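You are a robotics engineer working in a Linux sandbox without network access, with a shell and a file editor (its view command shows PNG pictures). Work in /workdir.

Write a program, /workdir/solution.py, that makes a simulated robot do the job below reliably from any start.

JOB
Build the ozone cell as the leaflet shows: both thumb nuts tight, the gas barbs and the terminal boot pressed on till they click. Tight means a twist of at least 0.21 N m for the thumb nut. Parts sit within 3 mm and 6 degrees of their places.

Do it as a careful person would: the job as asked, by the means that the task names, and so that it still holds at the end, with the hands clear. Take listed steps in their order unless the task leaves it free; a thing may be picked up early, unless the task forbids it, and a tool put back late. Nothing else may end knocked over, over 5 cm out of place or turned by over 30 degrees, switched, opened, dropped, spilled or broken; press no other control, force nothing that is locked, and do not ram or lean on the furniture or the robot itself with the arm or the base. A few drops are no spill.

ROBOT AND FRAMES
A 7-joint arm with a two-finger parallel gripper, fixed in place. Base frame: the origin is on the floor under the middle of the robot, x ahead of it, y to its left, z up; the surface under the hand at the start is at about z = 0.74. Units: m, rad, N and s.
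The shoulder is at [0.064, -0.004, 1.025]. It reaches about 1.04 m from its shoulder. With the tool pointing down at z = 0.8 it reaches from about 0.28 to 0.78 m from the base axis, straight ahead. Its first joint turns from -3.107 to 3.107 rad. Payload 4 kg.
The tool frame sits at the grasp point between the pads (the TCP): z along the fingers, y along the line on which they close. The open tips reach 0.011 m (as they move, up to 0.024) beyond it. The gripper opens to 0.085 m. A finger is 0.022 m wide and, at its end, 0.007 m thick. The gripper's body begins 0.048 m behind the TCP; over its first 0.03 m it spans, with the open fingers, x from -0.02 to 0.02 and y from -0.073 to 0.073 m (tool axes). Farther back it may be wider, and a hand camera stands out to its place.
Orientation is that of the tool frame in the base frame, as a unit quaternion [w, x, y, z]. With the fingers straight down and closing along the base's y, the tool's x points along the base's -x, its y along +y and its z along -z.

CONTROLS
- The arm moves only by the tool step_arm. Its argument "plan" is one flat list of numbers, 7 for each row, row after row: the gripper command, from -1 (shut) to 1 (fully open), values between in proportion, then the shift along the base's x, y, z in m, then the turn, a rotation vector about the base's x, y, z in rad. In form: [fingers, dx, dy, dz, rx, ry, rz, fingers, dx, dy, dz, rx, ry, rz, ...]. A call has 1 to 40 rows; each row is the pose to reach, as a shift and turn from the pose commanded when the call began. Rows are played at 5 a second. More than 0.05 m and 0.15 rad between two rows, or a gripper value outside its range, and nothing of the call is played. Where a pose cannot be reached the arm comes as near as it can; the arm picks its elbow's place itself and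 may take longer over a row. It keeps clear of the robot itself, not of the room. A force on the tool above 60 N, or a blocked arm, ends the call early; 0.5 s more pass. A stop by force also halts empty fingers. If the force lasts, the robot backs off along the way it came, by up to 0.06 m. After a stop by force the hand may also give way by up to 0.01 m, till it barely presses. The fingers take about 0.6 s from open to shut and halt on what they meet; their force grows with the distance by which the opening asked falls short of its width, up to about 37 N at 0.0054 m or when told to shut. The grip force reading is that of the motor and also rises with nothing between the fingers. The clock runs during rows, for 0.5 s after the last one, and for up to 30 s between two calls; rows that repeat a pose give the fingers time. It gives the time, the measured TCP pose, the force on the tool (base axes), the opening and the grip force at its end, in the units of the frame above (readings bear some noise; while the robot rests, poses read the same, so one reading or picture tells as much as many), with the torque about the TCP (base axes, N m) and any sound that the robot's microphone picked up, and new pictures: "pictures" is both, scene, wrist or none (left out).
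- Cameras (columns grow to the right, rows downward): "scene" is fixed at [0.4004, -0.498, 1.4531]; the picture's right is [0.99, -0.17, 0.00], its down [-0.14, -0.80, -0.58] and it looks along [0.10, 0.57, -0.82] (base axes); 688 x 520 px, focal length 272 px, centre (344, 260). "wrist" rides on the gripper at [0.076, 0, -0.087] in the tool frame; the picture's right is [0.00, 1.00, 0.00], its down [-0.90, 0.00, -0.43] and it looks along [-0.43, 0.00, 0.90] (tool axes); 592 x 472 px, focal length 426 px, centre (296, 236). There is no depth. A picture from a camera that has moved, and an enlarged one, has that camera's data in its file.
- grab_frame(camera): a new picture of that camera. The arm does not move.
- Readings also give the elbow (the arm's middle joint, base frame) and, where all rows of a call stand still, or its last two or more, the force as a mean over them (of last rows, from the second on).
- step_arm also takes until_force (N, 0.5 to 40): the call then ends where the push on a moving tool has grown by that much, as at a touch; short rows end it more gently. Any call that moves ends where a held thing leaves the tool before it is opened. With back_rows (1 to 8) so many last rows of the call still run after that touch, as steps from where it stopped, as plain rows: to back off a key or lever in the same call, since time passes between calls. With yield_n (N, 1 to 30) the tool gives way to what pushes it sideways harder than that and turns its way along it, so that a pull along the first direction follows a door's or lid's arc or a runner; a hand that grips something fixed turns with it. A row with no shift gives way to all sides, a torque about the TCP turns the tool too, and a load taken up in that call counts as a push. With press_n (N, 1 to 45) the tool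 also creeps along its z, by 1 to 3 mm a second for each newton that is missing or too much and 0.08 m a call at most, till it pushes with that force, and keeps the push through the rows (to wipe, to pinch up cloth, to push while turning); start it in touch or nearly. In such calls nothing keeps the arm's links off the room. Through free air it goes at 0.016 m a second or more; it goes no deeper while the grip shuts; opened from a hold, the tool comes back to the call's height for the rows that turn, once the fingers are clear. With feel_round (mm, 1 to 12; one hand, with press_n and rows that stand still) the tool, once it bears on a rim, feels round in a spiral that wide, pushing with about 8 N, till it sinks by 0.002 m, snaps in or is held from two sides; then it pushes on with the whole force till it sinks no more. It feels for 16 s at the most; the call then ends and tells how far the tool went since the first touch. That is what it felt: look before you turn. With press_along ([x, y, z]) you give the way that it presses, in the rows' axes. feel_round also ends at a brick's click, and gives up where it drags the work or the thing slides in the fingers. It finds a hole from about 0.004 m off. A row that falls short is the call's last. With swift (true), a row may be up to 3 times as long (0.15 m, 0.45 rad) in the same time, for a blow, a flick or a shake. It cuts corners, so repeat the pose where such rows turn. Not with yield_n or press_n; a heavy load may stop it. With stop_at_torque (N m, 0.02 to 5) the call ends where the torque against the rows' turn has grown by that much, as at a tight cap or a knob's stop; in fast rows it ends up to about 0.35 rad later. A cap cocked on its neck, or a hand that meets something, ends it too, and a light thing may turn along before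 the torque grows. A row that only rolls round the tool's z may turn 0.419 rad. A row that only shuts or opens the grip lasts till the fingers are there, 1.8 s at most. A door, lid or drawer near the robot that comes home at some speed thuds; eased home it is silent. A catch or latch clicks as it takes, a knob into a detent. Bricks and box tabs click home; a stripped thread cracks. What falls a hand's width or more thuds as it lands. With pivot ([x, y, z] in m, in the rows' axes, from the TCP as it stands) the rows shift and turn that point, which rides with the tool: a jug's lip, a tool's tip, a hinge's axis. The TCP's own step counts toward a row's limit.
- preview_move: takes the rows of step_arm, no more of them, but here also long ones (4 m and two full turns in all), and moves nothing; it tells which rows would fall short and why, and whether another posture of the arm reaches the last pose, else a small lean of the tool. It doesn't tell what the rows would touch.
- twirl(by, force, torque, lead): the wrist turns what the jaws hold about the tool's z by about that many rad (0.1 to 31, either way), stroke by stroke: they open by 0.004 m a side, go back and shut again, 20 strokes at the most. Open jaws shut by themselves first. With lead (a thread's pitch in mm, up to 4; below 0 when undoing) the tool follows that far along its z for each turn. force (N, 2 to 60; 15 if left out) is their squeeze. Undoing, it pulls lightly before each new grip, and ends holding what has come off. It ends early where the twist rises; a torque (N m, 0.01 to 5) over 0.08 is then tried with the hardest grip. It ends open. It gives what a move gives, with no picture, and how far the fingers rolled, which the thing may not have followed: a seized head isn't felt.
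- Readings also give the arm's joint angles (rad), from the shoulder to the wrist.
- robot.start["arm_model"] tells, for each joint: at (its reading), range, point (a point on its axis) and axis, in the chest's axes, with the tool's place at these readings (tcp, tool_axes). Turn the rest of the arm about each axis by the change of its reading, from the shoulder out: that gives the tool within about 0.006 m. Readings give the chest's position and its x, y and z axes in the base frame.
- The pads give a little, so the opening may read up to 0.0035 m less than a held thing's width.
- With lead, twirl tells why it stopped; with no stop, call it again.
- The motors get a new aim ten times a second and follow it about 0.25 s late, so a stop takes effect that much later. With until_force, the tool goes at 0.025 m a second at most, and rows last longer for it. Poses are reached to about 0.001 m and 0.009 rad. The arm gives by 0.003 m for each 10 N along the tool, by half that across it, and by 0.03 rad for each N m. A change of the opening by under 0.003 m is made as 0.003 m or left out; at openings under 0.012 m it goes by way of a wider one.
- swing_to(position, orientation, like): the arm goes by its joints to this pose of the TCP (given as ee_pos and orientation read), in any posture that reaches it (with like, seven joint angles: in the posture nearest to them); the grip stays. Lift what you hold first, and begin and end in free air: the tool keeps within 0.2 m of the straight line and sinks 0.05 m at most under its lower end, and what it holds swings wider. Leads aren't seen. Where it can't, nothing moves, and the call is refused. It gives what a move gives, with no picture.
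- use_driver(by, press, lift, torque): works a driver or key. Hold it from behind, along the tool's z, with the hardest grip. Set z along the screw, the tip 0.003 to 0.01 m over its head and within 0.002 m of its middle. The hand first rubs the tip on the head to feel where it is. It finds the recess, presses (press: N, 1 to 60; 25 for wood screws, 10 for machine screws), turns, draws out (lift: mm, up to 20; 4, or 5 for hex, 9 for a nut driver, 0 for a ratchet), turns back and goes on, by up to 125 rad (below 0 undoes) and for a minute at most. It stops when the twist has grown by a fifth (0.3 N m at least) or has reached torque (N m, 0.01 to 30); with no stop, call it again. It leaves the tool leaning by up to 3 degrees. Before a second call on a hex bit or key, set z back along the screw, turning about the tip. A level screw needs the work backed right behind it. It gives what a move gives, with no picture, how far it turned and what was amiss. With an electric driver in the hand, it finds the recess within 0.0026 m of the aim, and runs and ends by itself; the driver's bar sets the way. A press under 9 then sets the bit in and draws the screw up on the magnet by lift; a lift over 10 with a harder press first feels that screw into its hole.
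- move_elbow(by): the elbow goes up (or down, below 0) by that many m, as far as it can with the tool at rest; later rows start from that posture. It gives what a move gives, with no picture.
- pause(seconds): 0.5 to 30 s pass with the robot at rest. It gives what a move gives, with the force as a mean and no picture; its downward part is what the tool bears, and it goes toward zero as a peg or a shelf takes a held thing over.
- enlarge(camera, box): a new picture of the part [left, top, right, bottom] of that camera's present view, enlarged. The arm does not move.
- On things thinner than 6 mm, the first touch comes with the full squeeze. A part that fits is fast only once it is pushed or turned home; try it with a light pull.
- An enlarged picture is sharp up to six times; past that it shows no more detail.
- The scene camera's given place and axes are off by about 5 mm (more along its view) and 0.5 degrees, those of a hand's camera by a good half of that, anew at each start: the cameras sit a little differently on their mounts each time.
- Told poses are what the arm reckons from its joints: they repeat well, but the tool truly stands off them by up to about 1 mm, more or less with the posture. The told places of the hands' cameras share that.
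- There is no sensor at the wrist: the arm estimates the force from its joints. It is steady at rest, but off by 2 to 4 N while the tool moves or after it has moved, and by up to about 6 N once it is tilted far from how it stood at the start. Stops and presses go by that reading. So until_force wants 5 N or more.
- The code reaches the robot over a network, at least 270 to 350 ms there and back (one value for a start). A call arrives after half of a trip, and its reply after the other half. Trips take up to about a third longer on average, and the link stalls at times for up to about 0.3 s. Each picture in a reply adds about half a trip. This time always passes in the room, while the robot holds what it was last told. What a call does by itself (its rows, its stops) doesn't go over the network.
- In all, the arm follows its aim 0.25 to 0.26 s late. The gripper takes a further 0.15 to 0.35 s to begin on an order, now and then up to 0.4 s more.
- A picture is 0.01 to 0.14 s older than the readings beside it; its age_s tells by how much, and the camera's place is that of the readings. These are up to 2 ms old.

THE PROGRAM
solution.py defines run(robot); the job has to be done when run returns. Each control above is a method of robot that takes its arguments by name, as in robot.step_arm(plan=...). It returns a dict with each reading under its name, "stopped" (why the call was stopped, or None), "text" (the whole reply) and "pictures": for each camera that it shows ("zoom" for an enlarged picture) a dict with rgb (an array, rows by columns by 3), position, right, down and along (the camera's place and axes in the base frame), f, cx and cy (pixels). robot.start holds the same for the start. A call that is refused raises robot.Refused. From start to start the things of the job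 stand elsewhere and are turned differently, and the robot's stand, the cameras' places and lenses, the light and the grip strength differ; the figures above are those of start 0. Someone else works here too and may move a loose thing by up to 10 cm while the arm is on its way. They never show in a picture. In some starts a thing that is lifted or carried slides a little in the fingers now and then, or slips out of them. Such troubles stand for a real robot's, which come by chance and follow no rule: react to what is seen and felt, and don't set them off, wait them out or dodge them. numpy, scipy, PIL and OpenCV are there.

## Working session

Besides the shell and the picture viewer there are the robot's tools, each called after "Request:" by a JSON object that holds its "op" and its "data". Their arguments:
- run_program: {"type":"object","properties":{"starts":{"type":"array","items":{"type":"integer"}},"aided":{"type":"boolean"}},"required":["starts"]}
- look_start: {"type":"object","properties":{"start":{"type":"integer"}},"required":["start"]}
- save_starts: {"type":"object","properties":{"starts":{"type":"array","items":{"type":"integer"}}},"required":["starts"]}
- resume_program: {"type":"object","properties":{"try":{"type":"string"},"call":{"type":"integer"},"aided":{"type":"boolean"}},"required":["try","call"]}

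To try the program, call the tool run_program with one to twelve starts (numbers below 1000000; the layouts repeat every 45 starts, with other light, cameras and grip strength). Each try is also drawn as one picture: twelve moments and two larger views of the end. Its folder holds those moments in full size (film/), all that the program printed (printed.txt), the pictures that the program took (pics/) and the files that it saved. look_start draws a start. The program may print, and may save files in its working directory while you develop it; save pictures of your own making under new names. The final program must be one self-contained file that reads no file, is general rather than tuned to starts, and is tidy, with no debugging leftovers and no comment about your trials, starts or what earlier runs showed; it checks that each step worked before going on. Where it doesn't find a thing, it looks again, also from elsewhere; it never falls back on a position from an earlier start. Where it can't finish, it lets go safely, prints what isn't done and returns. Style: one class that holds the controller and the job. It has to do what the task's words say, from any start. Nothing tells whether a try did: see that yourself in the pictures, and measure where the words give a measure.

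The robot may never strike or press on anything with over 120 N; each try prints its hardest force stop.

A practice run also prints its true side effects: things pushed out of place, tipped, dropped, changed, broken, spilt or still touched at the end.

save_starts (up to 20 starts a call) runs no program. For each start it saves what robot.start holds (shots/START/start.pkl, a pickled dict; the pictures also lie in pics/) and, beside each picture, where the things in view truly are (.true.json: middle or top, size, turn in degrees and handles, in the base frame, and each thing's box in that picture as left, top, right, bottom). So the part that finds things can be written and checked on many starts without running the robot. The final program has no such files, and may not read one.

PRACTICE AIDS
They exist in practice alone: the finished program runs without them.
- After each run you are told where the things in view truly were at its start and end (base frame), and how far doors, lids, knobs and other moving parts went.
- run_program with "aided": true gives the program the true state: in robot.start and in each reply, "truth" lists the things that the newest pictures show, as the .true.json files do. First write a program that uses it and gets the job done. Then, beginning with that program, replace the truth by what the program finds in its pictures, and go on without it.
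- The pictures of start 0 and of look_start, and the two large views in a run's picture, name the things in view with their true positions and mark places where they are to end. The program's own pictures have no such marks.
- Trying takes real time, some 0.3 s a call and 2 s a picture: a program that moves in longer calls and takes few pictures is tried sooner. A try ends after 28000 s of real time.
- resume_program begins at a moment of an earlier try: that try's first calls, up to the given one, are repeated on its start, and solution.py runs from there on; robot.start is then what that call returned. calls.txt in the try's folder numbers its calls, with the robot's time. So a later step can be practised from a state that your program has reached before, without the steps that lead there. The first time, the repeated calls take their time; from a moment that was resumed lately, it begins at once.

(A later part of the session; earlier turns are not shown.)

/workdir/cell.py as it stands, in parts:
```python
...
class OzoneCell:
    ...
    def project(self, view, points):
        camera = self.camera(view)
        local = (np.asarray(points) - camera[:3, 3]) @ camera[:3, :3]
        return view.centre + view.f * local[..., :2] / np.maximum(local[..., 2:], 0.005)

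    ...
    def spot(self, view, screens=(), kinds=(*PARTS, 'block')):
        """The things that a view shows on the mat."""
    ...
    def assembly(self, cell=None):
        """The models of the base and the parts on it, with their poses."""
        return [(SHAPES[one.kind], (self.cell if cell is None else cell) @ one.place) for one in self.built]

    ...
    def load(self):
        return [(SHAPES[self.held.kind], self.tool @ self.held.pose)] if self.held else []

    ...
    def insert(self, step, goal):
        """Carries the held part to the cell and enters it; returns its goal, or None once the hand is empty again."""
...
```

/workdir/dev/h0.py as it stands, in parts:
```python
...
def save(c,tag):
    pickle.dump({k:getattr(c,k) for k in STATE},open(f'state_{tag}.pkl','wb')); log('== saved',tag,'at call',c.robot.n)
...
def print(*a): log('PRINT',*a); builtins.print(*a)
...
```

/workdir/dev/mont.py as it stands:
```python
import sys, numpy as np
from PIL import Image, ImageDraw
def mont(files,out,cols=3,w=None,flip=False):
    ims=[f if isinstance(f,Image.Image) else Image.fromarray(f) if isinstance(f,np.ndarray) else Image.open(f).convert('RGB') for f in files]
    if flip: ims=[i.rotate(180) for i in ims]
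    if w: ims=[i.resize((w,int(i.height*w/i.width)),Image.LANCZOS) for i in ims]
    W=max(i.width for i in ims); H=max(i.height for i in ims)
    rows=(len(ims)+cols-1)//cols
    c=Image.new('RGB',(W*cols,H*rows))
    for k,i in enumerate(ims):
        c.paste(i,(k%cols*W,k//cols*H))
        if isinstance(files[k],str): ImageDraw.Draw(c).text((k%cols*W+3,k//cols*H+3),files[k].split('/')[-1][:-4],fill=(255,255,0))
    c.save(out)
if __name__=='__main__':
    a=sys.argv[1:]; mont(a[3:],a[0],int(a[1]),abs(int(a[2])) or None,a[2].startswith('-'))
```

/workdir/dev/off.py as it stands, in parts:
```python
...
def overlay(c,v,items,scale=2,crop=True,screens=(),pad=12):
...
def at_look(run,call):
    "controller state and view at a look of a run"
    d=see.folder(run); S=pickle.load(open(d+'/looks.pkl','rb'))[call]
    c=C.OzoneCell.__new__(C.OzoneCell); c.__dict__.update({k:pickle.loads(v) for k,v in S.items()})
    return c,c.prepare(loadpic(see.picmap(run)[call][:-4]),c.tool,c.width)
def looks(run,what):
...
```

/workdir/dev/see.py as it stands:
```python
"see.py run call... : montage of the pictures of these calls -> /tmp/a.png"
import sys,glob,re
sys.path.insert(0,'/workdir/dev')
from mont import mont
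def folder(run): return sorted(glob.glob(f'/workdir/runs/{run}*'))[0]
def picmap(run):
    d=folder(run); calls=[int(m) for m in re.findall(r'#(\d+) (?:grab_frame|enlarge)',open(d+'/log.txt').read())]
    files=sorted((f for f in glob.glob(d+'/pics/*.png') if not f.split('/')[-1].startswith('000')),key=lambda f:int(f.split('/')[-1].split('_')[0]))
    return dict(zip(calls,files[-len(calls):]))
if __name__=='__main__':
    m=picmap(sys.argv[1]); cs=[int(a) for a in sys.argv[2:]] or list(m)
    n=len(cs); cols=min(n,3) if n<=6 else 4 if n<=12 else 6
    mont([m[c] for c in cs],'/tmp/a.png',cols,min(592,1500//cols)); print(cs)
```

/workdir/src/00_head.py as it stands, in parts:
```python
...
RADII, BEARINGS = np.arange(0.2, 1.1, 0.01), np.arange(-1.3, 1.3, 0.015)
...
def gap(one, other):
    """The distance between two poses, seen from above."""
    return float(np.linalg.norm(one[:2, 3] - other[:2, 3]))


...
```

```bash
cd /workdir; cat > /tmp/v8.py <<'EOF'
import sys; sys.path.insert(0,'/workdir/dev')
from off import *
rows=[]
for a in sys.argv[1:]:
    run,call=a.split(':'); c,v=at_look(run,int(call)); c.astray={'nut'}; c.inland=np.ones((len(RADII),len(BEARINGS))); fits=[]; st=c.settle
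    c.settle=lambda v,g: fits.append((st(v,g),g.score)) or fits[-1][0]
    f=min(c.spot(v,c.assembly()+c.load(),kinds=('nut',)),key=lambda f:f.range); ims=[]
    p=c.project(v,f.stand[:3,3]+(0,0,.007)).astype(int); R=42
    ims.append(cv2.resize(v.rgb[p[1]-R:p[1]+R,p[0]-R:p[0]+R],(336,336),interpolation=cv2.INTER_CUBIC))
    for rest in ('upright','inverted'):
        g,iou=max([x for x in fits if x[0].rest==rest and gap(x[0].stand,f.stand)<0.02],key=lambda x:x[0].score); print(a,rest,round(iou,2),round(g.score-iou,2))
        ims.append(overlay(c,v,[('nut',g.pose)],4,False)[(p[1]-R)*4:(p[1]+R)*4,(p[0]-R)*4:(p[0]+R)*4])
    rows.append(np.hstack(ims))
Image.fromarray(np.vstack(rows)).save('/tmp/a.png')
EOF
python3 - <<'EOF'
import sys; sys.path.insert(0,'/workdir/dev')
from off import *
for r in ('028_start17','028_start55','027_start46'): print(r,[x for x in looks(r,'confirm') if x[0]=='nut'])
EOF
python3 /tmp/v8.py 026_start2:297 026_start2:340 026_start4:$(python3 -c "
import sys; sys.path.insert(0,'/workdir/dev')
from off import *
print([x for x in looks('026_start4','confirm') if x[0]=='nut'][0][1])")
```

```text
028_start17 [('nut', 408), ('nut', 422), ('nut', 441), ('nut', 483), ('nut', 502)]
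028_start55 [('nut', 379), ('nut', 392), ('nut', 425), ('nut', 434), ('nut', 436), ('nut', 444), ('nut', 463), ('nut', 482), ('nut', 495), ('nut', 504), ('nut', 506)]
027_start46 [('nut', 386), ('nut', 419), ('nut', 434), ('nut', 441), ('nut', 448), ('nut', 455), ('nut', 462), ('nut', 470), ('nut', 477), ('nut', 484), ('nut', 491), ('nut', 498), ('nut', 505), ('nut', 512), ('nut', 519), ('nut', 526), ('nut', 533), ('nut', 540)]
026_start2:297 upright 0.94 0.51
026_start2:297 inverted 0.9 0.46
026_start2:340 upright 0.96 0.59
026_start2:340 inverted 0.95 0.65
026_start4:295 upright 0.97 0.75
026_start4:295 inverted 0.94 0.36
```

View /tmp/a.png

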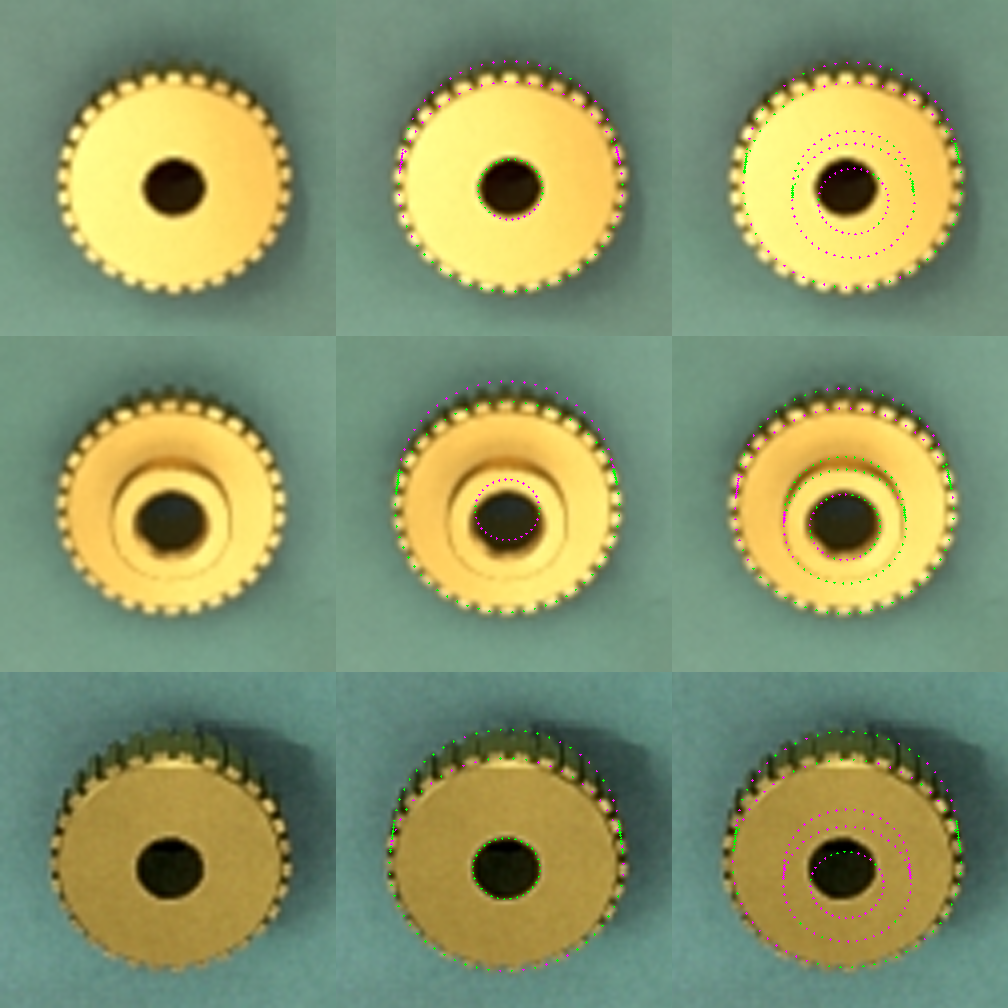

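```bash
cd /workdir; ls; wc -l src/*.py
```

```text
__pycache__
build.sh
cell.py
dev
pics
runs
shots
solution.py
src
start0
  268 src/00_head.py
   23 src/10_init.py
   48 src/20_camera.py
  153 src/30_edges.py
  163 src/40_find.py
  158 src/50_arm.py
  148 src/60_world.py
  148 src/70_plan.py
  109 src/80_job.py
  239 src/85_set.py
 1457 total
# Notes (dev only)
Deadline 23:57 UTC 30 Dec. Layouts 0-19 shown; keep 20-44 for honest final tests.
```

```bash
cd /workdir; cat src/00_head.py src/10_init.py src/20_camera.py src/30_edges.py
```

```text
"""Builds the ozone cell of the leaflet: stack, head, thumb nuts, boot, barbs and fan.

Every part has a simple solid model. Parts are found by colour and outline in the hand camera's
pictures, and located by fitting the model's edges. The same models keep the hand clear of things.
Poses are 4 x 4 matrices in the base frame; model sizes are in mm, everything else is in m and rad.
"""
from functools import lru_cache
from itertools import product
from operator import itemgetter
from types import SimpleNamespace

import cv2
import numpy as np
from scipy.spatial.transform import Rotation

MM = 0.001
TABLE = 0.74
SHOULDER = np.array([0.06, 0.0, 1.025])
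UPPER_ARM, FOREARM, HAND = 0.4208, 0.3143, 0.3096
JOINT_LIMITS = np.array([3.05, 2.2, 3.05, 2.53, 3.05, 2.04, 3.05])
JOINT_STRIDES = np.array([0.05, 0.05, 1, 0.07, 0.1, 0.1, 0.15])
OPEN = 0.085
PLAY = 0.008  # by so much the fingers open wider than what they pass
HOVER = 0.1
LEANS = (0, 0.17, -0.17, 0.35, -0.35, 0.52, -0.52, 0.7, -0.7, 0.85, 1.0)
# Offsets at which a seat is felt for: along the camera's view, which judges that way worst, and across it.
NUDGES = sorted((np.array([1.1 * i + 0.55 * j, 0.95 * j]) * MM for i, j in product(range(-4, 5), range(-2, 3))),
                key=lambda nudge: np.hypot(nudge[0], 1.6 * nudge[1]))
RADII, BEARINGS = np.arange(0.2, 1.1, 0.01), np.arange(-1.3, 1.3, 0.015)
FINGERS_DOWN = np.diag([1.0, -1.0, -1.0, 1.0])
first, second = itemgetter(0), itemgetter(1)


def pose(shift=(0, 0, 0), turn=(0, 0, 0)):
    matrix = np.eye(4)
    matrix[:3, :3] = Rotation.from_rotvec(np.array(turn, float)).as_matrix()
    matrix[:3, 3] = shift
    return matrix


def spin(angle):
    cos, sin = np.cos(angle), np.sin(angle)
    return np.array([[cos, -sin, 0, 0], [sin, cos, 0, 0], [0, 0, 1, 0], [0, 0, 0, 1]])


def pitch(angle):
    cos, sin = np.cos(angle), np.sin(angle)
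    return np.array([[cos, 0, sin, 0], [0, 1, 0, 0], [-sin, 0, cos, 0], [0, 0, 0, 1]])


def lifted(matrix, height):
    return pose((0, 0, height)) @ matrix


def carry(matrix, points):
    return np.asarray(points, float) @ matrix[:3, :3].T + matrix[:3, 3]


def turn_between(start, end):
    return Rotation.from_matrix(end[:3, :3] @ start[:3, :3].T).as_rotvec()


def hand_pose(at, heading, lean, roll=0.0):
    """The tool pointing down, its camera toward the heading; a lean swings the fingers that way."""
    return pose(at, (0, 0, heading)) @ pose(turn=(roll, 0, 0)) @ pitch(-lean) @ FINGERS_DOWN


def wrapped(angle):
    return (angle + np.pi) % (2 * np.pi) - np.pi


def polar(point):
    """How far from the shoulder's axis a point lies, and in which direction."""
    x, y = point[0] - SHOULDER[0], point[1] - SHOULDER[1]
    return np.hypot(x, y), np.arctan2(y, x)


def around(radius, bearing, height):
    x, y = SHOULDER[0] + radius * np.cos(bearing), SHOULDER[1] + radius * np.sin(bearing)
    return np.array([x, y, height + 0 * x])


def gap(one, other):
    """The distance between two poses, seen from above."""
    return float(np.linalg.norm(one[:2, 3] - other[:2, 3]))


def cells(points):
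    """The indices of points in the maps of the table, which are laid out by radius and bearing."""
    return tuple(np.searchsorted(grid, values).clip(0, len(grid) - 1)
                 for grid, values in zip((RADII, BEARINGS), polar(np.transpose(points))))


def unit(vectors):
    return vectors / (np.linalg.norm(vectors, axis=-1, keepdims=True) + 1e-12)


def lathe(profile, x=0, y=0):
    """The cones (x, y, z0, z1, r0, r1) of a turned profile of (radius, height) corners."""
    return [(x, y, z0, z1, r0, r1) for (r0, z0), (r1, z1) in zip(profile, profile[1:]) if z1 > z0]


def skin(model, pitch):
    """Points all over a model's surface."""
    def steps(low, high):
        return np.linspace(low, high, 2 + int(abs(high - low) / pitch))

    points = []
    for x, y, z0, z1, r0, r1 in model.cones:
        rims = [(np.interp(z, (z0, z1), (r0, r1)), z) for z in steps(z0, z1)] + [(r, z1) for r in steps(0, r1)[:-1]]
        points += [(x + r * np.cos(a), y + r * np.sin(a), z) for r, z in rims
                   for a in np.linspace(0, 2 * np.pi, 4 + int(8 * r / pitch), endpoint=False)]
    for box in model.boxes:
        grid = np.stack(np.meshgrid(*(steps(*side) for side in box)), axis=-1).reshape(-1, 3)
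        points += list(grid[(grid[..., None] == box).any((1, 2))])
    return np.array(points)


def shape(cones=(), boxes=(), rims=(), bore=()):
    """A model of cones, boxes (x0, x1, y0, y1, z0, z1), rims of holes (x, y, z, radius) and a bore's profile."""
    rims = np.reshape([*rims, *((0, 0, z, r) for r, z in bore)], (-1, 4)) * MM
    cones, bore = np.reshape(cones, (-1, 6)) * MM, np.reshape(bore, (-1, 2)) * MM
    boxes = np.sort(np.reshape(boxes, (-1, 3, 2)), axis=2) * MM
    angles = np.linspace(0, 2 * np.pi, 20, endpoint=False)
    hulls = [np.array([(x + r * np.cos(a), y + r * np.sin(a), z) for z, r in ((z0, r0), (z1, r1)) for a in angles])
             for x, y, z0, z1, r0, r1 in cones]
    hulls += [np.array([(x, y, z) for x in box[0] for y in box[1] for z in box[2]]) for box in boxes]
    corners = np.vstack(hulls)
    middle = (corners.min(0) + corners.max(0)) / 2
    return SimpleNamespace(cones=cones, boxes=boxes, rims=rims, bore=bore, hulls=hulls, corners=corners,
                           middle=middle, radius=np.linalg.norm(corners - middle, axis=1).max())


def ring(outer, inner, height, chamfer):
    return shape(lathe([(outer, 0), (outer, height)]),
                 bore=[(inner + chamfer, 0), (inner, chamfer), (inner, height - chamfer), (inner + chamfer, height)])


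def joined(parts):
    """One model of several parts, which stand upright at their places and square to the axes."""
    placed = [(SHAPES[one.kind], *one.place[:3, 3]) for one in parts]
    return shape(np.vstack([model.cones + (x, y, z, z, 0, 0) for model, x, y, z in placed]) / MM,
                 np.vstack([model.boxes + [[x], [y], [z]] for model, x, y, z in placed]) / MM,
                 np.vstack([model.rims + (x, y, z, 0) for model, x, y, z in placed]) / MM)


def tip_reach(width):
    """How far the fingertips stand beyond the tool's frame at an opening."""
    return float(np.interp(width, (0.015, 0.038, 0.056, 0.07, 0.085), (0.024, 0.0226, 0.02, 0.0162, 0.011)))


def fingertip(tool, width):
    """The two ends of the fingertips' edge at an opening, the lower one first, and where the tips bear on a level."""
    ends = carry(tool, [(side * 0.011, 0, tip_reach(width)) for side in (1, -1)])
    low, high = sorted(ends, key=lambda end: end[2])
    bearing = low + (high - low) * min(0.5, 0.0016 / (high[2] - low[2] + 1e-9))
    return low, high, np.array([*bearing[:2], low[2]])


@lru_cache(maxsize=64)
def fingers(width):
    """The model of the fingers and their links at an opening."""
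    jaw, tip = width / 2 / MM, tip_reach(width) / MM
    return shape(boxes=[box for s in (-1, 1) for box in (
        (-11, 11, s * jaw, s * (jaw + 7.3), tip - 38, tip), (-11, 11, s * jaw, s * (jaw + 12), tip - 38, tip - 14),
        (-17, 17, s * jaw, s * (jaw + 30), tip - 62, tip - 36))])


# The hand's body with the wrist, and its camera, in the tool's frame.
BODY = shape(lathe([(47, -360), (47, -150), (40, -150), (40, -80)]),
             [(-20, 20, -66, 66, -100, -48), (-54, -30, -20, 20, -140, -85), (35, 80, -10, 10, -135, -105),
              (40, 90, -48, 48, -182, -140)])
CAMERA = shape(boxes=[(66, 108, -22, 22, -125, -82)])
BODY_SKIN = np.vstack([skin(BODY, 0.025), skin(CAMERA, 0.025)])

# The cell's frame lies on the table under the electrode: x along the posts, y toward the fan.
POST = [(6.95, 20), (6.95, 121), (3.85, 121), (3.85, 156.3), (3, 157.4)]
ELECTRODE = [(8, 20), (8, 136), (6.5, 138), (3.4, 138), (3.4, 149.7), (2.4, 152)]
COLLAR = [(10, 16), (10, 20.5)]
SHAPES = {
    'base': shape(lathe(POST, -68) + lathe(POST, 68) + lathe(ELECTRODE),
                  [(-89.5, 89.5, -49.5, 79.5, 0, 20)] + [box for s in (-1, 1) for box in (
                      (31 * s, 36 * s, 48, 72, 20, 44), (22 * s, 31 * s, 48, 51.7, 20, 44),
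                      (22 * s, 31 * s, 68.3, 72, 20, 44))]),
    'seal': shape(lathe([(16.9, 0), (16.9, 8)]), rims=[(0, 0, 8, 8.45)]),
    'tube': ring(12, 8.5, 84, 0),
    'disc': ring(27.9, 12.6, 10, 1.2),
    'spacer': ring(18.9, 12.6, 8, 1.2),
    'nut': shape(lathe([(8, 0), (8, 5), (14.6, 5), (14.6, 14)]), rims=[(0, 0, 14, 4.2), (0, 0, 0, 4.6)]),
    'head': shape(lathe(COLLAR, -33) + lathe(COLLAR, 33), [(-86, 86, -22, 22, 0, 16)],
                  [(0, 0, 16, 8.5), (-68, 0, 16, 4.5), (68, 0, 16, 4.5), (-33, 0, 20.5, 5.4), (33, 0, 20.5, 5.4)]),
    'barb': shape(lathe([(3.1, 0), (4, 1.5), (4, 12), (7.9, 12), (7.9, 21), (3.5, 21), (3.5, 25), (4.5, 25), (3.5, 30),
                         (4.5, 30), (3.5, 35), (4.5, 35), (3.5, 40)]), rims=[(0, 0, 40, 2.2)]),
    'boot': shape(lathe([(9.7, 0), (10.1, 21), (5.8, 28)]), rims=[(0, 0, 0, 5)]),
    'fan': shape(boxes=[(-7.5, 7.5, -30, 30, 0, 60)]),
    'block': shape(boxes=[(-85, 85, -25, 25, 0, 24)]),
}
SKINS = {kind: skin(model, 0.004) for kind, model in SHAPES.items()}

# How each thing may rest on the table, and how many turns about the vertical then look the same.
# A thing that lies on its side points its lower end along x.
ON_SIDE, ON_TOP = (0, -np.pi / 2, 0), (0, np.pi, 0)
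ROUND = 24
RESTS = {(kind, 'upright'): (np.eye(4), ROUND) for kind in ('seal', 'tube', 'disc', 'spacer', 'nut')}
RESTS.update({(kind, 'upright'): (np.eye(4), 2) for kind in ('head', 'fan', 'block')})
RESTS.update({('base', 'upright'): (np.eye(4), 1),
              ('barb', 'lying'): (pose((0.020, 0, 0.008), ON_SIDE), 1),
              ('boot', 'lying'): (pose((0.014, 0, 0.010), ON_SIDE), 1)})
# These are thought of only once a part has gone astray.
TUMBLED = {('boot', 'upright'): (np.eye(4), ROUND),
           ('boot', 'inverted'): (pose((0, 0, 0.028), ON_TOP), ROUND),
           ('barb', 'inverted'): (pose((0, 0, 0.040), ON_TOP), ROUND),
           ('nut', 'inverted'): (pose((0, 0, 0.014), ON_TOP), ROUND),
           ('nut', 'lying'): (pose((0.0095, 0, 0.0146), ON_SIDE), 1),
           ('seal', 'lying'): (pose((0.004, 0, 0.0169), ON_SIDE), 2),
           ('spacer', 'lying'): (pose((0.004, 0, 0.0189), ON_SIDE), 2),
           ('disc', 'lying'): (pose((0.005, 0, 0.0279), ON_SIDE), 2),
           ('tube', 'lying'): (pose((0.042, 0, 0.012), ON_SIDE), 2),
           ('fan', 'lying'): (pose((0.030, 0, 0.0075), ON_SIDE), 4)}
RESTS.update(TUMBLED)

# The least and most redness, blueness and brightness of each thing: logarithms, relative to the mat.
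COLOURS = {
    'seal': ((0.5, -0.05, -1.8), (2.5, 0.5, 0.4)),
    'boot': ((0.28, -1.8, -1.0), (1.6, -0.03, 0.6)),
    'nut': ((0.1, -1.4, -1.0), (0.62, 0.16, 1.2)),
    'block': ((0.2, -0.7, -0.6), (0.7, 0.05, 0.8)),
    'disc': ((0.08, 0.02, -2.5), (0.34, 0.34, -0.25)),
    'fan': ((0.05, 0.0, -2.5), (0.34, 0.32, -0.08)),
    'spacer': ((0.08, -0.02, -0.2), (0.32, 0.28, 1.2)),
    'tube': ((0.08, -0.12, -0.6), (0.34, 0.2, 1.0)),
    'barb': ((0.06, -0.05, -0.8), (0.34, 0.28, 1.0)),
    'head': ((0.08, 0.1, -0.8), (0.3, 0.38, 0.5)),
    'base': ((0.1, 0.04, -0.7), (0.32, 0.28, 0.8)),
}
MIRRORED = {'barb': 0.16}  # the share of a shiny thing that takes on the mat's colour


def part(width, cover, push, tamp, leeway):
    """How a part is handled.

    width: between the pads; cover: the height above its foot down to which the fingers reach; push: the hardest
    push on it, in N; tamp: the opening at which the fingertips bear on its top; leeway: how high it may seem to sit."""
    return SimpleNamespace(width=width * MM, cover=cover * MM, push=push, tamp=tamp * MM, leeway=leeway * MM)


PARTS = {'seal': part(34, 1.8, 42, 20, 2), 'tube': part(24, 62, 30, 19, 5), 'disc': part(56, 2, 12, 30, 3),
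         'spacer': part(38, 1.8, 12, 29, 4.5), 'head': part(44, 3, 25, 22, 2), 'nut': part(29, 7, 5, 14, 2.5),
         'boot': part(20, 6.5, 48, 0, 2), 'barb': part(9, 24, 50, 0, 2), 'fan': part(60, 42, 15, 0, 2.5)}
RINGS = ('disc', 'spacer')
CLICKING = ('boot', 'barb')
FIXED = ('base', 'head', 'nut', *CLICKING)
THREAD_PITCH, NUT_TORQUE, NUT_GRIP_HEIGHT = 1.25, 0.3, TABLE + 0.1465


def step(kind, foot, clear, bite, guide='base'):
    """A part's place in the cell, the heights at which its foot clears its seat and enters it, and what guides it."""
    place = pose(np.array(foot) * MM, (0, 0, np.pi / 2 if kind == 'fan' else 0))
    height, clear, bite = TABLE + np.array([foot[2], clear, bite]) * MM
    return SimpleNamespace(kind=kind, place=place, height=height, clear=clear, bite=bite, guide=guide)


STEPS = [step('seal', (0, 0, 20), 158, 138), step('tube', (0, 0, 28), 158, 138),
         *(step(('disc', 'spacer')[k % 2], (0, 0, 28 + 9 * k + k % 2), 158, 112, 'tube') for k in range(9)),
         step('seal', (0, 0, 112), 158, 138), step('head', (0, 0, 121), 158, 144.5),
         step('nut', (-68, 0, 137), 158, 158), step('nut', (68, 0, 137), 158, 158),
         step('boot', (0, 0, 138), 152, 152), step('barb', (-33, 0, 130), 146, 142, 'head'),
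         step('barb', (33, 0, 130), 146, 142, 'head'), step('fan', (0, 60, 20), 60, 44)]


class OzoneCell:
    """The controller and the job."""

    def __init__(self, robot):
        self.robot = robot
        self.drift = np.eye(4)  # from the arm's readings to the frame of the hand camera's told places
        self.clicks = 0
        self.note(robot.start)
        self.on_hand = np.linalg.inv(self.tool) @ self.told_pose(robot.start['pictures']['wrist'])
        self.mount = np.eye(4)  # how the hand camera truly sits, relative to its told place
        self.aim = self.tool  # the pose last commanded
        self.grip = OPEN  # the opening last commanded
        self.things = []  # what lies about on the mat
        self.built = []  # the base and the parts on it, with their places in the cell's frame
        self.cell = None
        self.astray = set()  # the kinds of the parts that have slipped or have gone missing
        self.snags = np.zeros((0, 3))  # where the fingertips have met something that isn't known
        self.mirages = []  # the places of things that a closer look didn't bear out
        self.held = None  # the part in the hand, with its pose in the tool's frame
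        self.clutter = np.zeros((len(RADII), len(BEARINGS)))  # heights of the things that have no model
        self.inland = np.zeros(self.clutter.shape)  # how far it is to the end of the free mat

    # ------------------------------------------------------------------ the hand camera

    def look(self):
        """A new picture of the hand camera. Once calibrated, the arm's readings are brought in line with its place."""
        picture = self.robot.grab_frame(camera='wrist')['pictures']['wrist']
        if self.built:
            shift = pose(picture['position'] - carry(self.tool, self.on_hand[:3, 3]))
            self.drift, self.aim, self.tool = shift @ self.drift, shift @ self.aim, shift @ self.tool
        return self.prepare(picture, self.tool, self.width)

    @staticmethod
    def told_pose(picture):
        told = pose(picture['position'])
        told[:3, :3] = Rotation.from_matrix(np.c_[picture['right'], picture['down'], picture['along']]).as_matrix()
        return told

    def prepare(self, picture, tool, width):
        rgb = np.asarray(picture['rgb'])
        smooth = cv2.GaussianBlur(rgb.astype(np.float32), (0, 0), 0.7)
        smooth -= 0.5 * smooth.mean(2, keepdims=True)
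        grain = np.median(np.linalg.norm(smooth[:, 2:] - smooth[:, :-2], axis=2))
        return SimpleNamespace(rgb=rgb, smooth=smooth, grain=max(1.2, 1.2 * grain), maps=None, f=picture['f'],
                               centre=np.array([picture['cx'], picture['cy']]) - 0.5, told=self.told_pose(picture),
                               tool=tool, screens=[(fingers(width), tool)])

    def camera(self, view):
        return view.told @ self.mount

    def project(self, view, points):
        camera = self.camera(view)
        local = (np.asarray(points) - camera[:3, 3]) @ camera[:3, :3]
        return view.centre + view.f * local[..., :2] / np.maximum(local[..., 2:], 0.005)

    def on_level(self, view, pixels, height):
        """Where the rays through pixels meet a level plane."""
        camera = self.camera(view)
        flat = (np.asarray(pixels, float) - view.centre) / view.f
        rays = flat @ camera[:3, :2].T + camera[:3, 2]
        return camera[:3, 3] + rays * (height - camera[2, 3]) / np.minimum(rays[..., 2:], -0.01)

    def silhouette(self, view, model, where, corner=(0, 0), size=None):
        """The pixels that a model covers, in the whole picture or in a window of it."""
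        mask = np.zeros(view.rgb.shape[:2] if size is None else size, np.uint8)
        for hull in model.hulls:
            pixels = (self.project(view, carry(where, hull)) - corner).clip(-2e4, 2e4)
            cv2.fillConvexPoly(mask, cv2.convexHull(np.round(pixels * 8).astype(np.int32)), 1, shift=3)
        return mask

    # ------------------------------------------------------------------ fitting models to pictures

    @staticmethod
    def distance(model, where, points):
        """The signed distance of points from a model that stands at a pose."""
        x, y, z = np.moveaxis(carry(np.linalg.inv(where), points), -1, 0).astype(np.float32, order='C')
        solids = [(np.sqrt((x - x0) ** 2 + (y - y0) ** 2) - r0 - (r1 - r0) * ((z - z0) / (z1 - z0)).clip(0, 1),
                   np.maximum(z0 - z, z - z1)) for x0, y0, z0, z1, r0, r1 in model.cones.tolist()]
        solids += [[np.maximum(low - value, value - high) for value, (low, high) in zip((x, y, z), box)]
                   for box in model.boxes.tolist()]
        nearest = np.min([np.sqrt(sum(out.clip(0) ** 2 for out in solid)) + np.max(solid, axis=0).clip(None, 0)
                          for solid in solids], axis=0)
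        return np.maximum(nearest, np.interp(z, *model.bore.T[::-1]) - np.hypot(x, y)) if len(model.bore) else nearest

    def outline(self, view, model, where, screens=()):
        """Points on the model's edges that the view can see, and their tangents, in the model's frame."""
        eye = carry(np.linalg.inv(where), self.camera(view)[:3, 3])
        circles, lines = {tuple(rim) for rim in model.rims}, []
        for x, y, z0, z1, r0, r1 in model.cones:
            circles |= {(x, y, z0, r0), (x, y, z1, r1)}
            away = np.hypot(eye[0] - x, eye[1] - y)
            width = r0 + (r1 - r0) * (eye[2] - z0) / (z1 - z0)
            if abs(width) < away:
                for angle in np.arctan2(eye[1] - y, eye[0] - x) + np.array([-1, 1]) * np.arccos(width / away):
                    lines.append([(x + r * np.cos(angle), y + r * np.sin(angle), z) for z, r in ((z0, r0), (z1, r1))])
        for corners in model.hulls[len(model.cones):]:
            lines += [corners[[i, i + bit]] for bit in (1, 2, 4) for i in range(8) if not i & bit]
        points, tangents = [], []
        for x, y, z, r in sorted(circles):
            angles = np.linspace(0, 2 * np.pi, int(500 * r ** 0.5), endpoint=False)
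            points.append(np.c_[x + r * np.cos(angles), y + r * np.sin(angles), np.full(len(angles), z)])
            tangents.append(np.c_[-np.sin(angles), np.cos(angles), 0 * angles])
        for start, end in np.array(lines).reshape(-1, 2, 3):
            count = max(2, int(110 * np.linalg.norm(end - start) ** 0.5))
            points.append(start + np.outer((np.arange(count) + 1) / (count + 1), end - start))
            tangents.append(np.tile(unit(end - start), (count, 1)))
        points, tangents = np.vstack(points), np.vstack(tangents)
        pixels = self.project(view, carry(where, points))
        seen = np.all((pixels > 5) & (pixels < np.array(view.rgb.shape[1::-1]) - 6), axis=1)
        seen &= np.linalg.norm(np.cross(unit(eye - points), tangents), axis=1) > 0.2
        steps = np.cumsum(np.minimum(0.0005 * 1.15 ** np.arange(60), 0.005))
        for other, at in [(model, where), *screens]:
            doubt = seen.copy()
            if other is not model:
                u, v = np.round(pixels[seen]).astype(int).T
                doubt[seen] = cv2.dilate(self.silhouette(view, other, at), np.ones((7, 7)))[v, u] > 0
            rays = carry(where, points[doubt, None] + unit(eye - points[doubt])[:, None] * steps[:, None])
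            seen[doubt] = self.distance(other, at, rays).min(1) > (-0.00012 if other is model else 0.0008)
        return points[seen], tangents[seen]

    def normals(self, view, where, points, tangents):
        """The pixels of edge points, and the directions across the edges there."""
        pixels = self.project(view, carry(where, points))
        along = unit(self.project(view, carry(where, points + 1e-4 * tangents)) - pixels)
        return pixels, along[:, ::-1] * [-1, 1]

    @staticmethod
    def match(view, pixels, normals, reach):
        """For each pixel: how far along its normal the likeliest edge lies, and whether there is one."""
        offsets = np.arange(-reach - 1.5, reach + 1.6, 0.5)
        grid = pixels[:, None] + normals[:, None] * offsets[:, None]
        strip = sum(cv2.remap(view.smooth, (grid + side * normals[:, None, ::-1] * [-1, 1]).astype(np.float32), None,
                              cv2.INTER_CUBIC, borderMode=cv2.BORDER_REPLICATE) for side in (-1, 0, 1)) / 3
        slope = np.linalg.norm(strip[:, 2:] - strip[:, :-2], axis=2)
        before, here, after = slope[:, :-2], slope[:, 1:-1], slope[:, 2:]
        merit = np.sqrt(here) * np.exp(-(offsets[2:-2] / reach) ** 2)
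        merit *= (here >= before) & (here > after) & (here > view.grain)
        best = np.arange(len(pixels)), merit.argmax(1)
        fine = 0.25 * (before[best] - after[best]) / np.minimum(before[best] - 2 * here[best] + after[best], -1e-6)
        return offsets[2:-2][best[1]] + fine.clip(-0.5, 0.5), merit[best] > 0

    @staticmethod
    def nudged(model, where, twist, axes):
        """The pose after a shift and a turn about the model's middle, both given in some axes."""
        middle = carry(where, model.middle)
        return pose(middle + axes @ twist[:3], axes @ twist[3:]) @ pose(-middle) @ where

    def fit(self, views, model, where, spread, axes=np.eye(3), screens=(), reach=4.0, calibrate=False):
        """Moves a model onto the edges in the views; returns its pose and the share of its edges found.

        spread tells how far the pose may be off: shifts and turns along the axes. To calibrate is to
        correct the hand camera's mount as well."""
        spread = np.r_[np.maximum(spread, 1e-7), np.repeat([0.004, 0.008], 3) if calibrate else []]
        moved, support = np.zeros(len(spread)), 0.0
        for step, radius in enumerate(np.maximum(reach * 0.75 ** np.arange(9), 1.5)):
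            if step % 4 == 0:
                edges = [self.outline(view, model, where, [*screens, *view.screens]) for view in views]
            rows, misses, found = [], [], []
            for view, (points, tangents) in zip(views, edges):
                if len(points) < 12:
                    continue
                pixels, normals = self.normals(view, where, points, tangents)
                miss, there = self.match(view, pixels, normals, round(2 * radius) / 2)
                camera, world = self.camera(view), carry(where, points)
                local = (world - camera[:3, 3]) @ camera[:3, :3]
                pull = np.c_[normals, -(normals * local[:, :2]).sum(1) / local[:, 2]] * view.f / local[:, 2:]
                push = pull @ camera[:3, :3].T
                row = [push @ axes, np.cross(world - carry(where, model.middle), push) @ axes]
                rows.append(np.hstack(row + ([-pull, -np.cross(local, pull)] if calibrate else [])))
                misses.append(miss)
                found.append(there)
            if not rows:
                return where, 0.0
            rows, misses, found = np.vstack(rows), np.concatenate(misses), np.concatenate(found)
            change = np.zeros(len(spread))
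            for _ in range(4):
                left = misses - rows @ change
                weight = found / (1 + (left / (0.3 * radius)) ** 2) ** 2 * min(1.0, 150 * len(views) / len(rows))
                change = np.linalg.solve(rows.T @ (weight[:, None] * rows) + np.diag(spread ** -2),
                                         rows.T @ (weight * misses) - moved / spread ** 2)
            moved += change
            where = self.nudged(model, where, change[:6], axes)
            if calibrate:
                self.mount = self.mount @ pose(change[6:9], change[9:])
            support = float(np.mean(found * np.exp(-(misses - rows @ change) ** 2)))
        return where, support

    def seek(self, view, model, where, spread, axes=np.eye(3), screens=()):
        """Like fit, for a pose that may be far off: first tries many poses within the spread."""
        spread = np.asarray(spread, float)
        points, tangents = self.outline(view, model, where, [*screens, *view.screens])
        if len(points) < 12:
            return where, 0.0
        points, tangents = (values[::1 + len(points) // 250] for values in (points, tangents))
        normals = self.normals(view, where, points, tangents)[1]
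        middle = carry(where, model.middle)
        arms = carry(where, points) - middle
        dice = np.random.default_rng(0)
        twists = np.vstack([np.zeros(6), dice.normal(size=(5000, 6)) * spread])
        for blur, shrink in ((2, 0.25), (1, 0.1), (0, 0)):
            turns = Rotation.from_rotvec(twists[:, 3:] @ axes.T).as_matrix()
            pixels = self.project(view, middle + (twists[:, :3] @ axes.T)[:, None] + arms @ turns.transpose(0, 2, 1))
            merit = self.edge_merit(view, pixels, normals, blur)
            merit -= 0.004 * ((twists / np.maximum(spread, 1e-7)) ** 2).sum(1)
            best = twists[np.argsort(-merit)[:25]]
            twists = np.vstack([best, np.repeat(best, 60, axis=0) + dice.normal(size=(1500, 6)) * spread * shrink])
        starts = (where, self.nudged(model, where, best[0], axes))
        return max((self.fit([view], model, start, spread, axes, screens, 3.0) for start in starts), key=second)

    @staticmethod
    def edge_merit(view, pixels, normals, blur):
        """For each row of pixels: how clearly edges with the given normals pass by, within 0, 1 or 2 pixels."""
        if view.maps is None:
            dx, dy = (cv2.Sobel(view.smooth, cv2.CV_32F, k, 1 - k, scale=1 / 8) for k in (1, 0))
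            slopes = [np.linalg.norm(dx * np.float32(np.cos(a)) + dy * np.float32(np.sin(a)), axis=2)
                      for a in np.arange(8) * np.pi / 8]
            sharp = [np.tanh((slopes[k] - slopes[k - 4]).clip(0) / (2.5 * view.grain)) for k in range(8)]
            view.maps = [np.array([cv2.blur(cv2.dilate(one, np.ones((size, size))), (size, size)) for one in sharp])
                         for size in (1, 3, 5)]
        sectors = np.round(np.arctan2(normals[:, 1], normals[:, 0]) * 8 / np.pi).astype(int) % 8
        u, v = (np.round(pixels[..., k]).clip(0, view.rgb.shape[1 - k] - 1).astype(int) for k in (0, 1))
        return view.maps[blur][sectors, v, u].mean(1)
```

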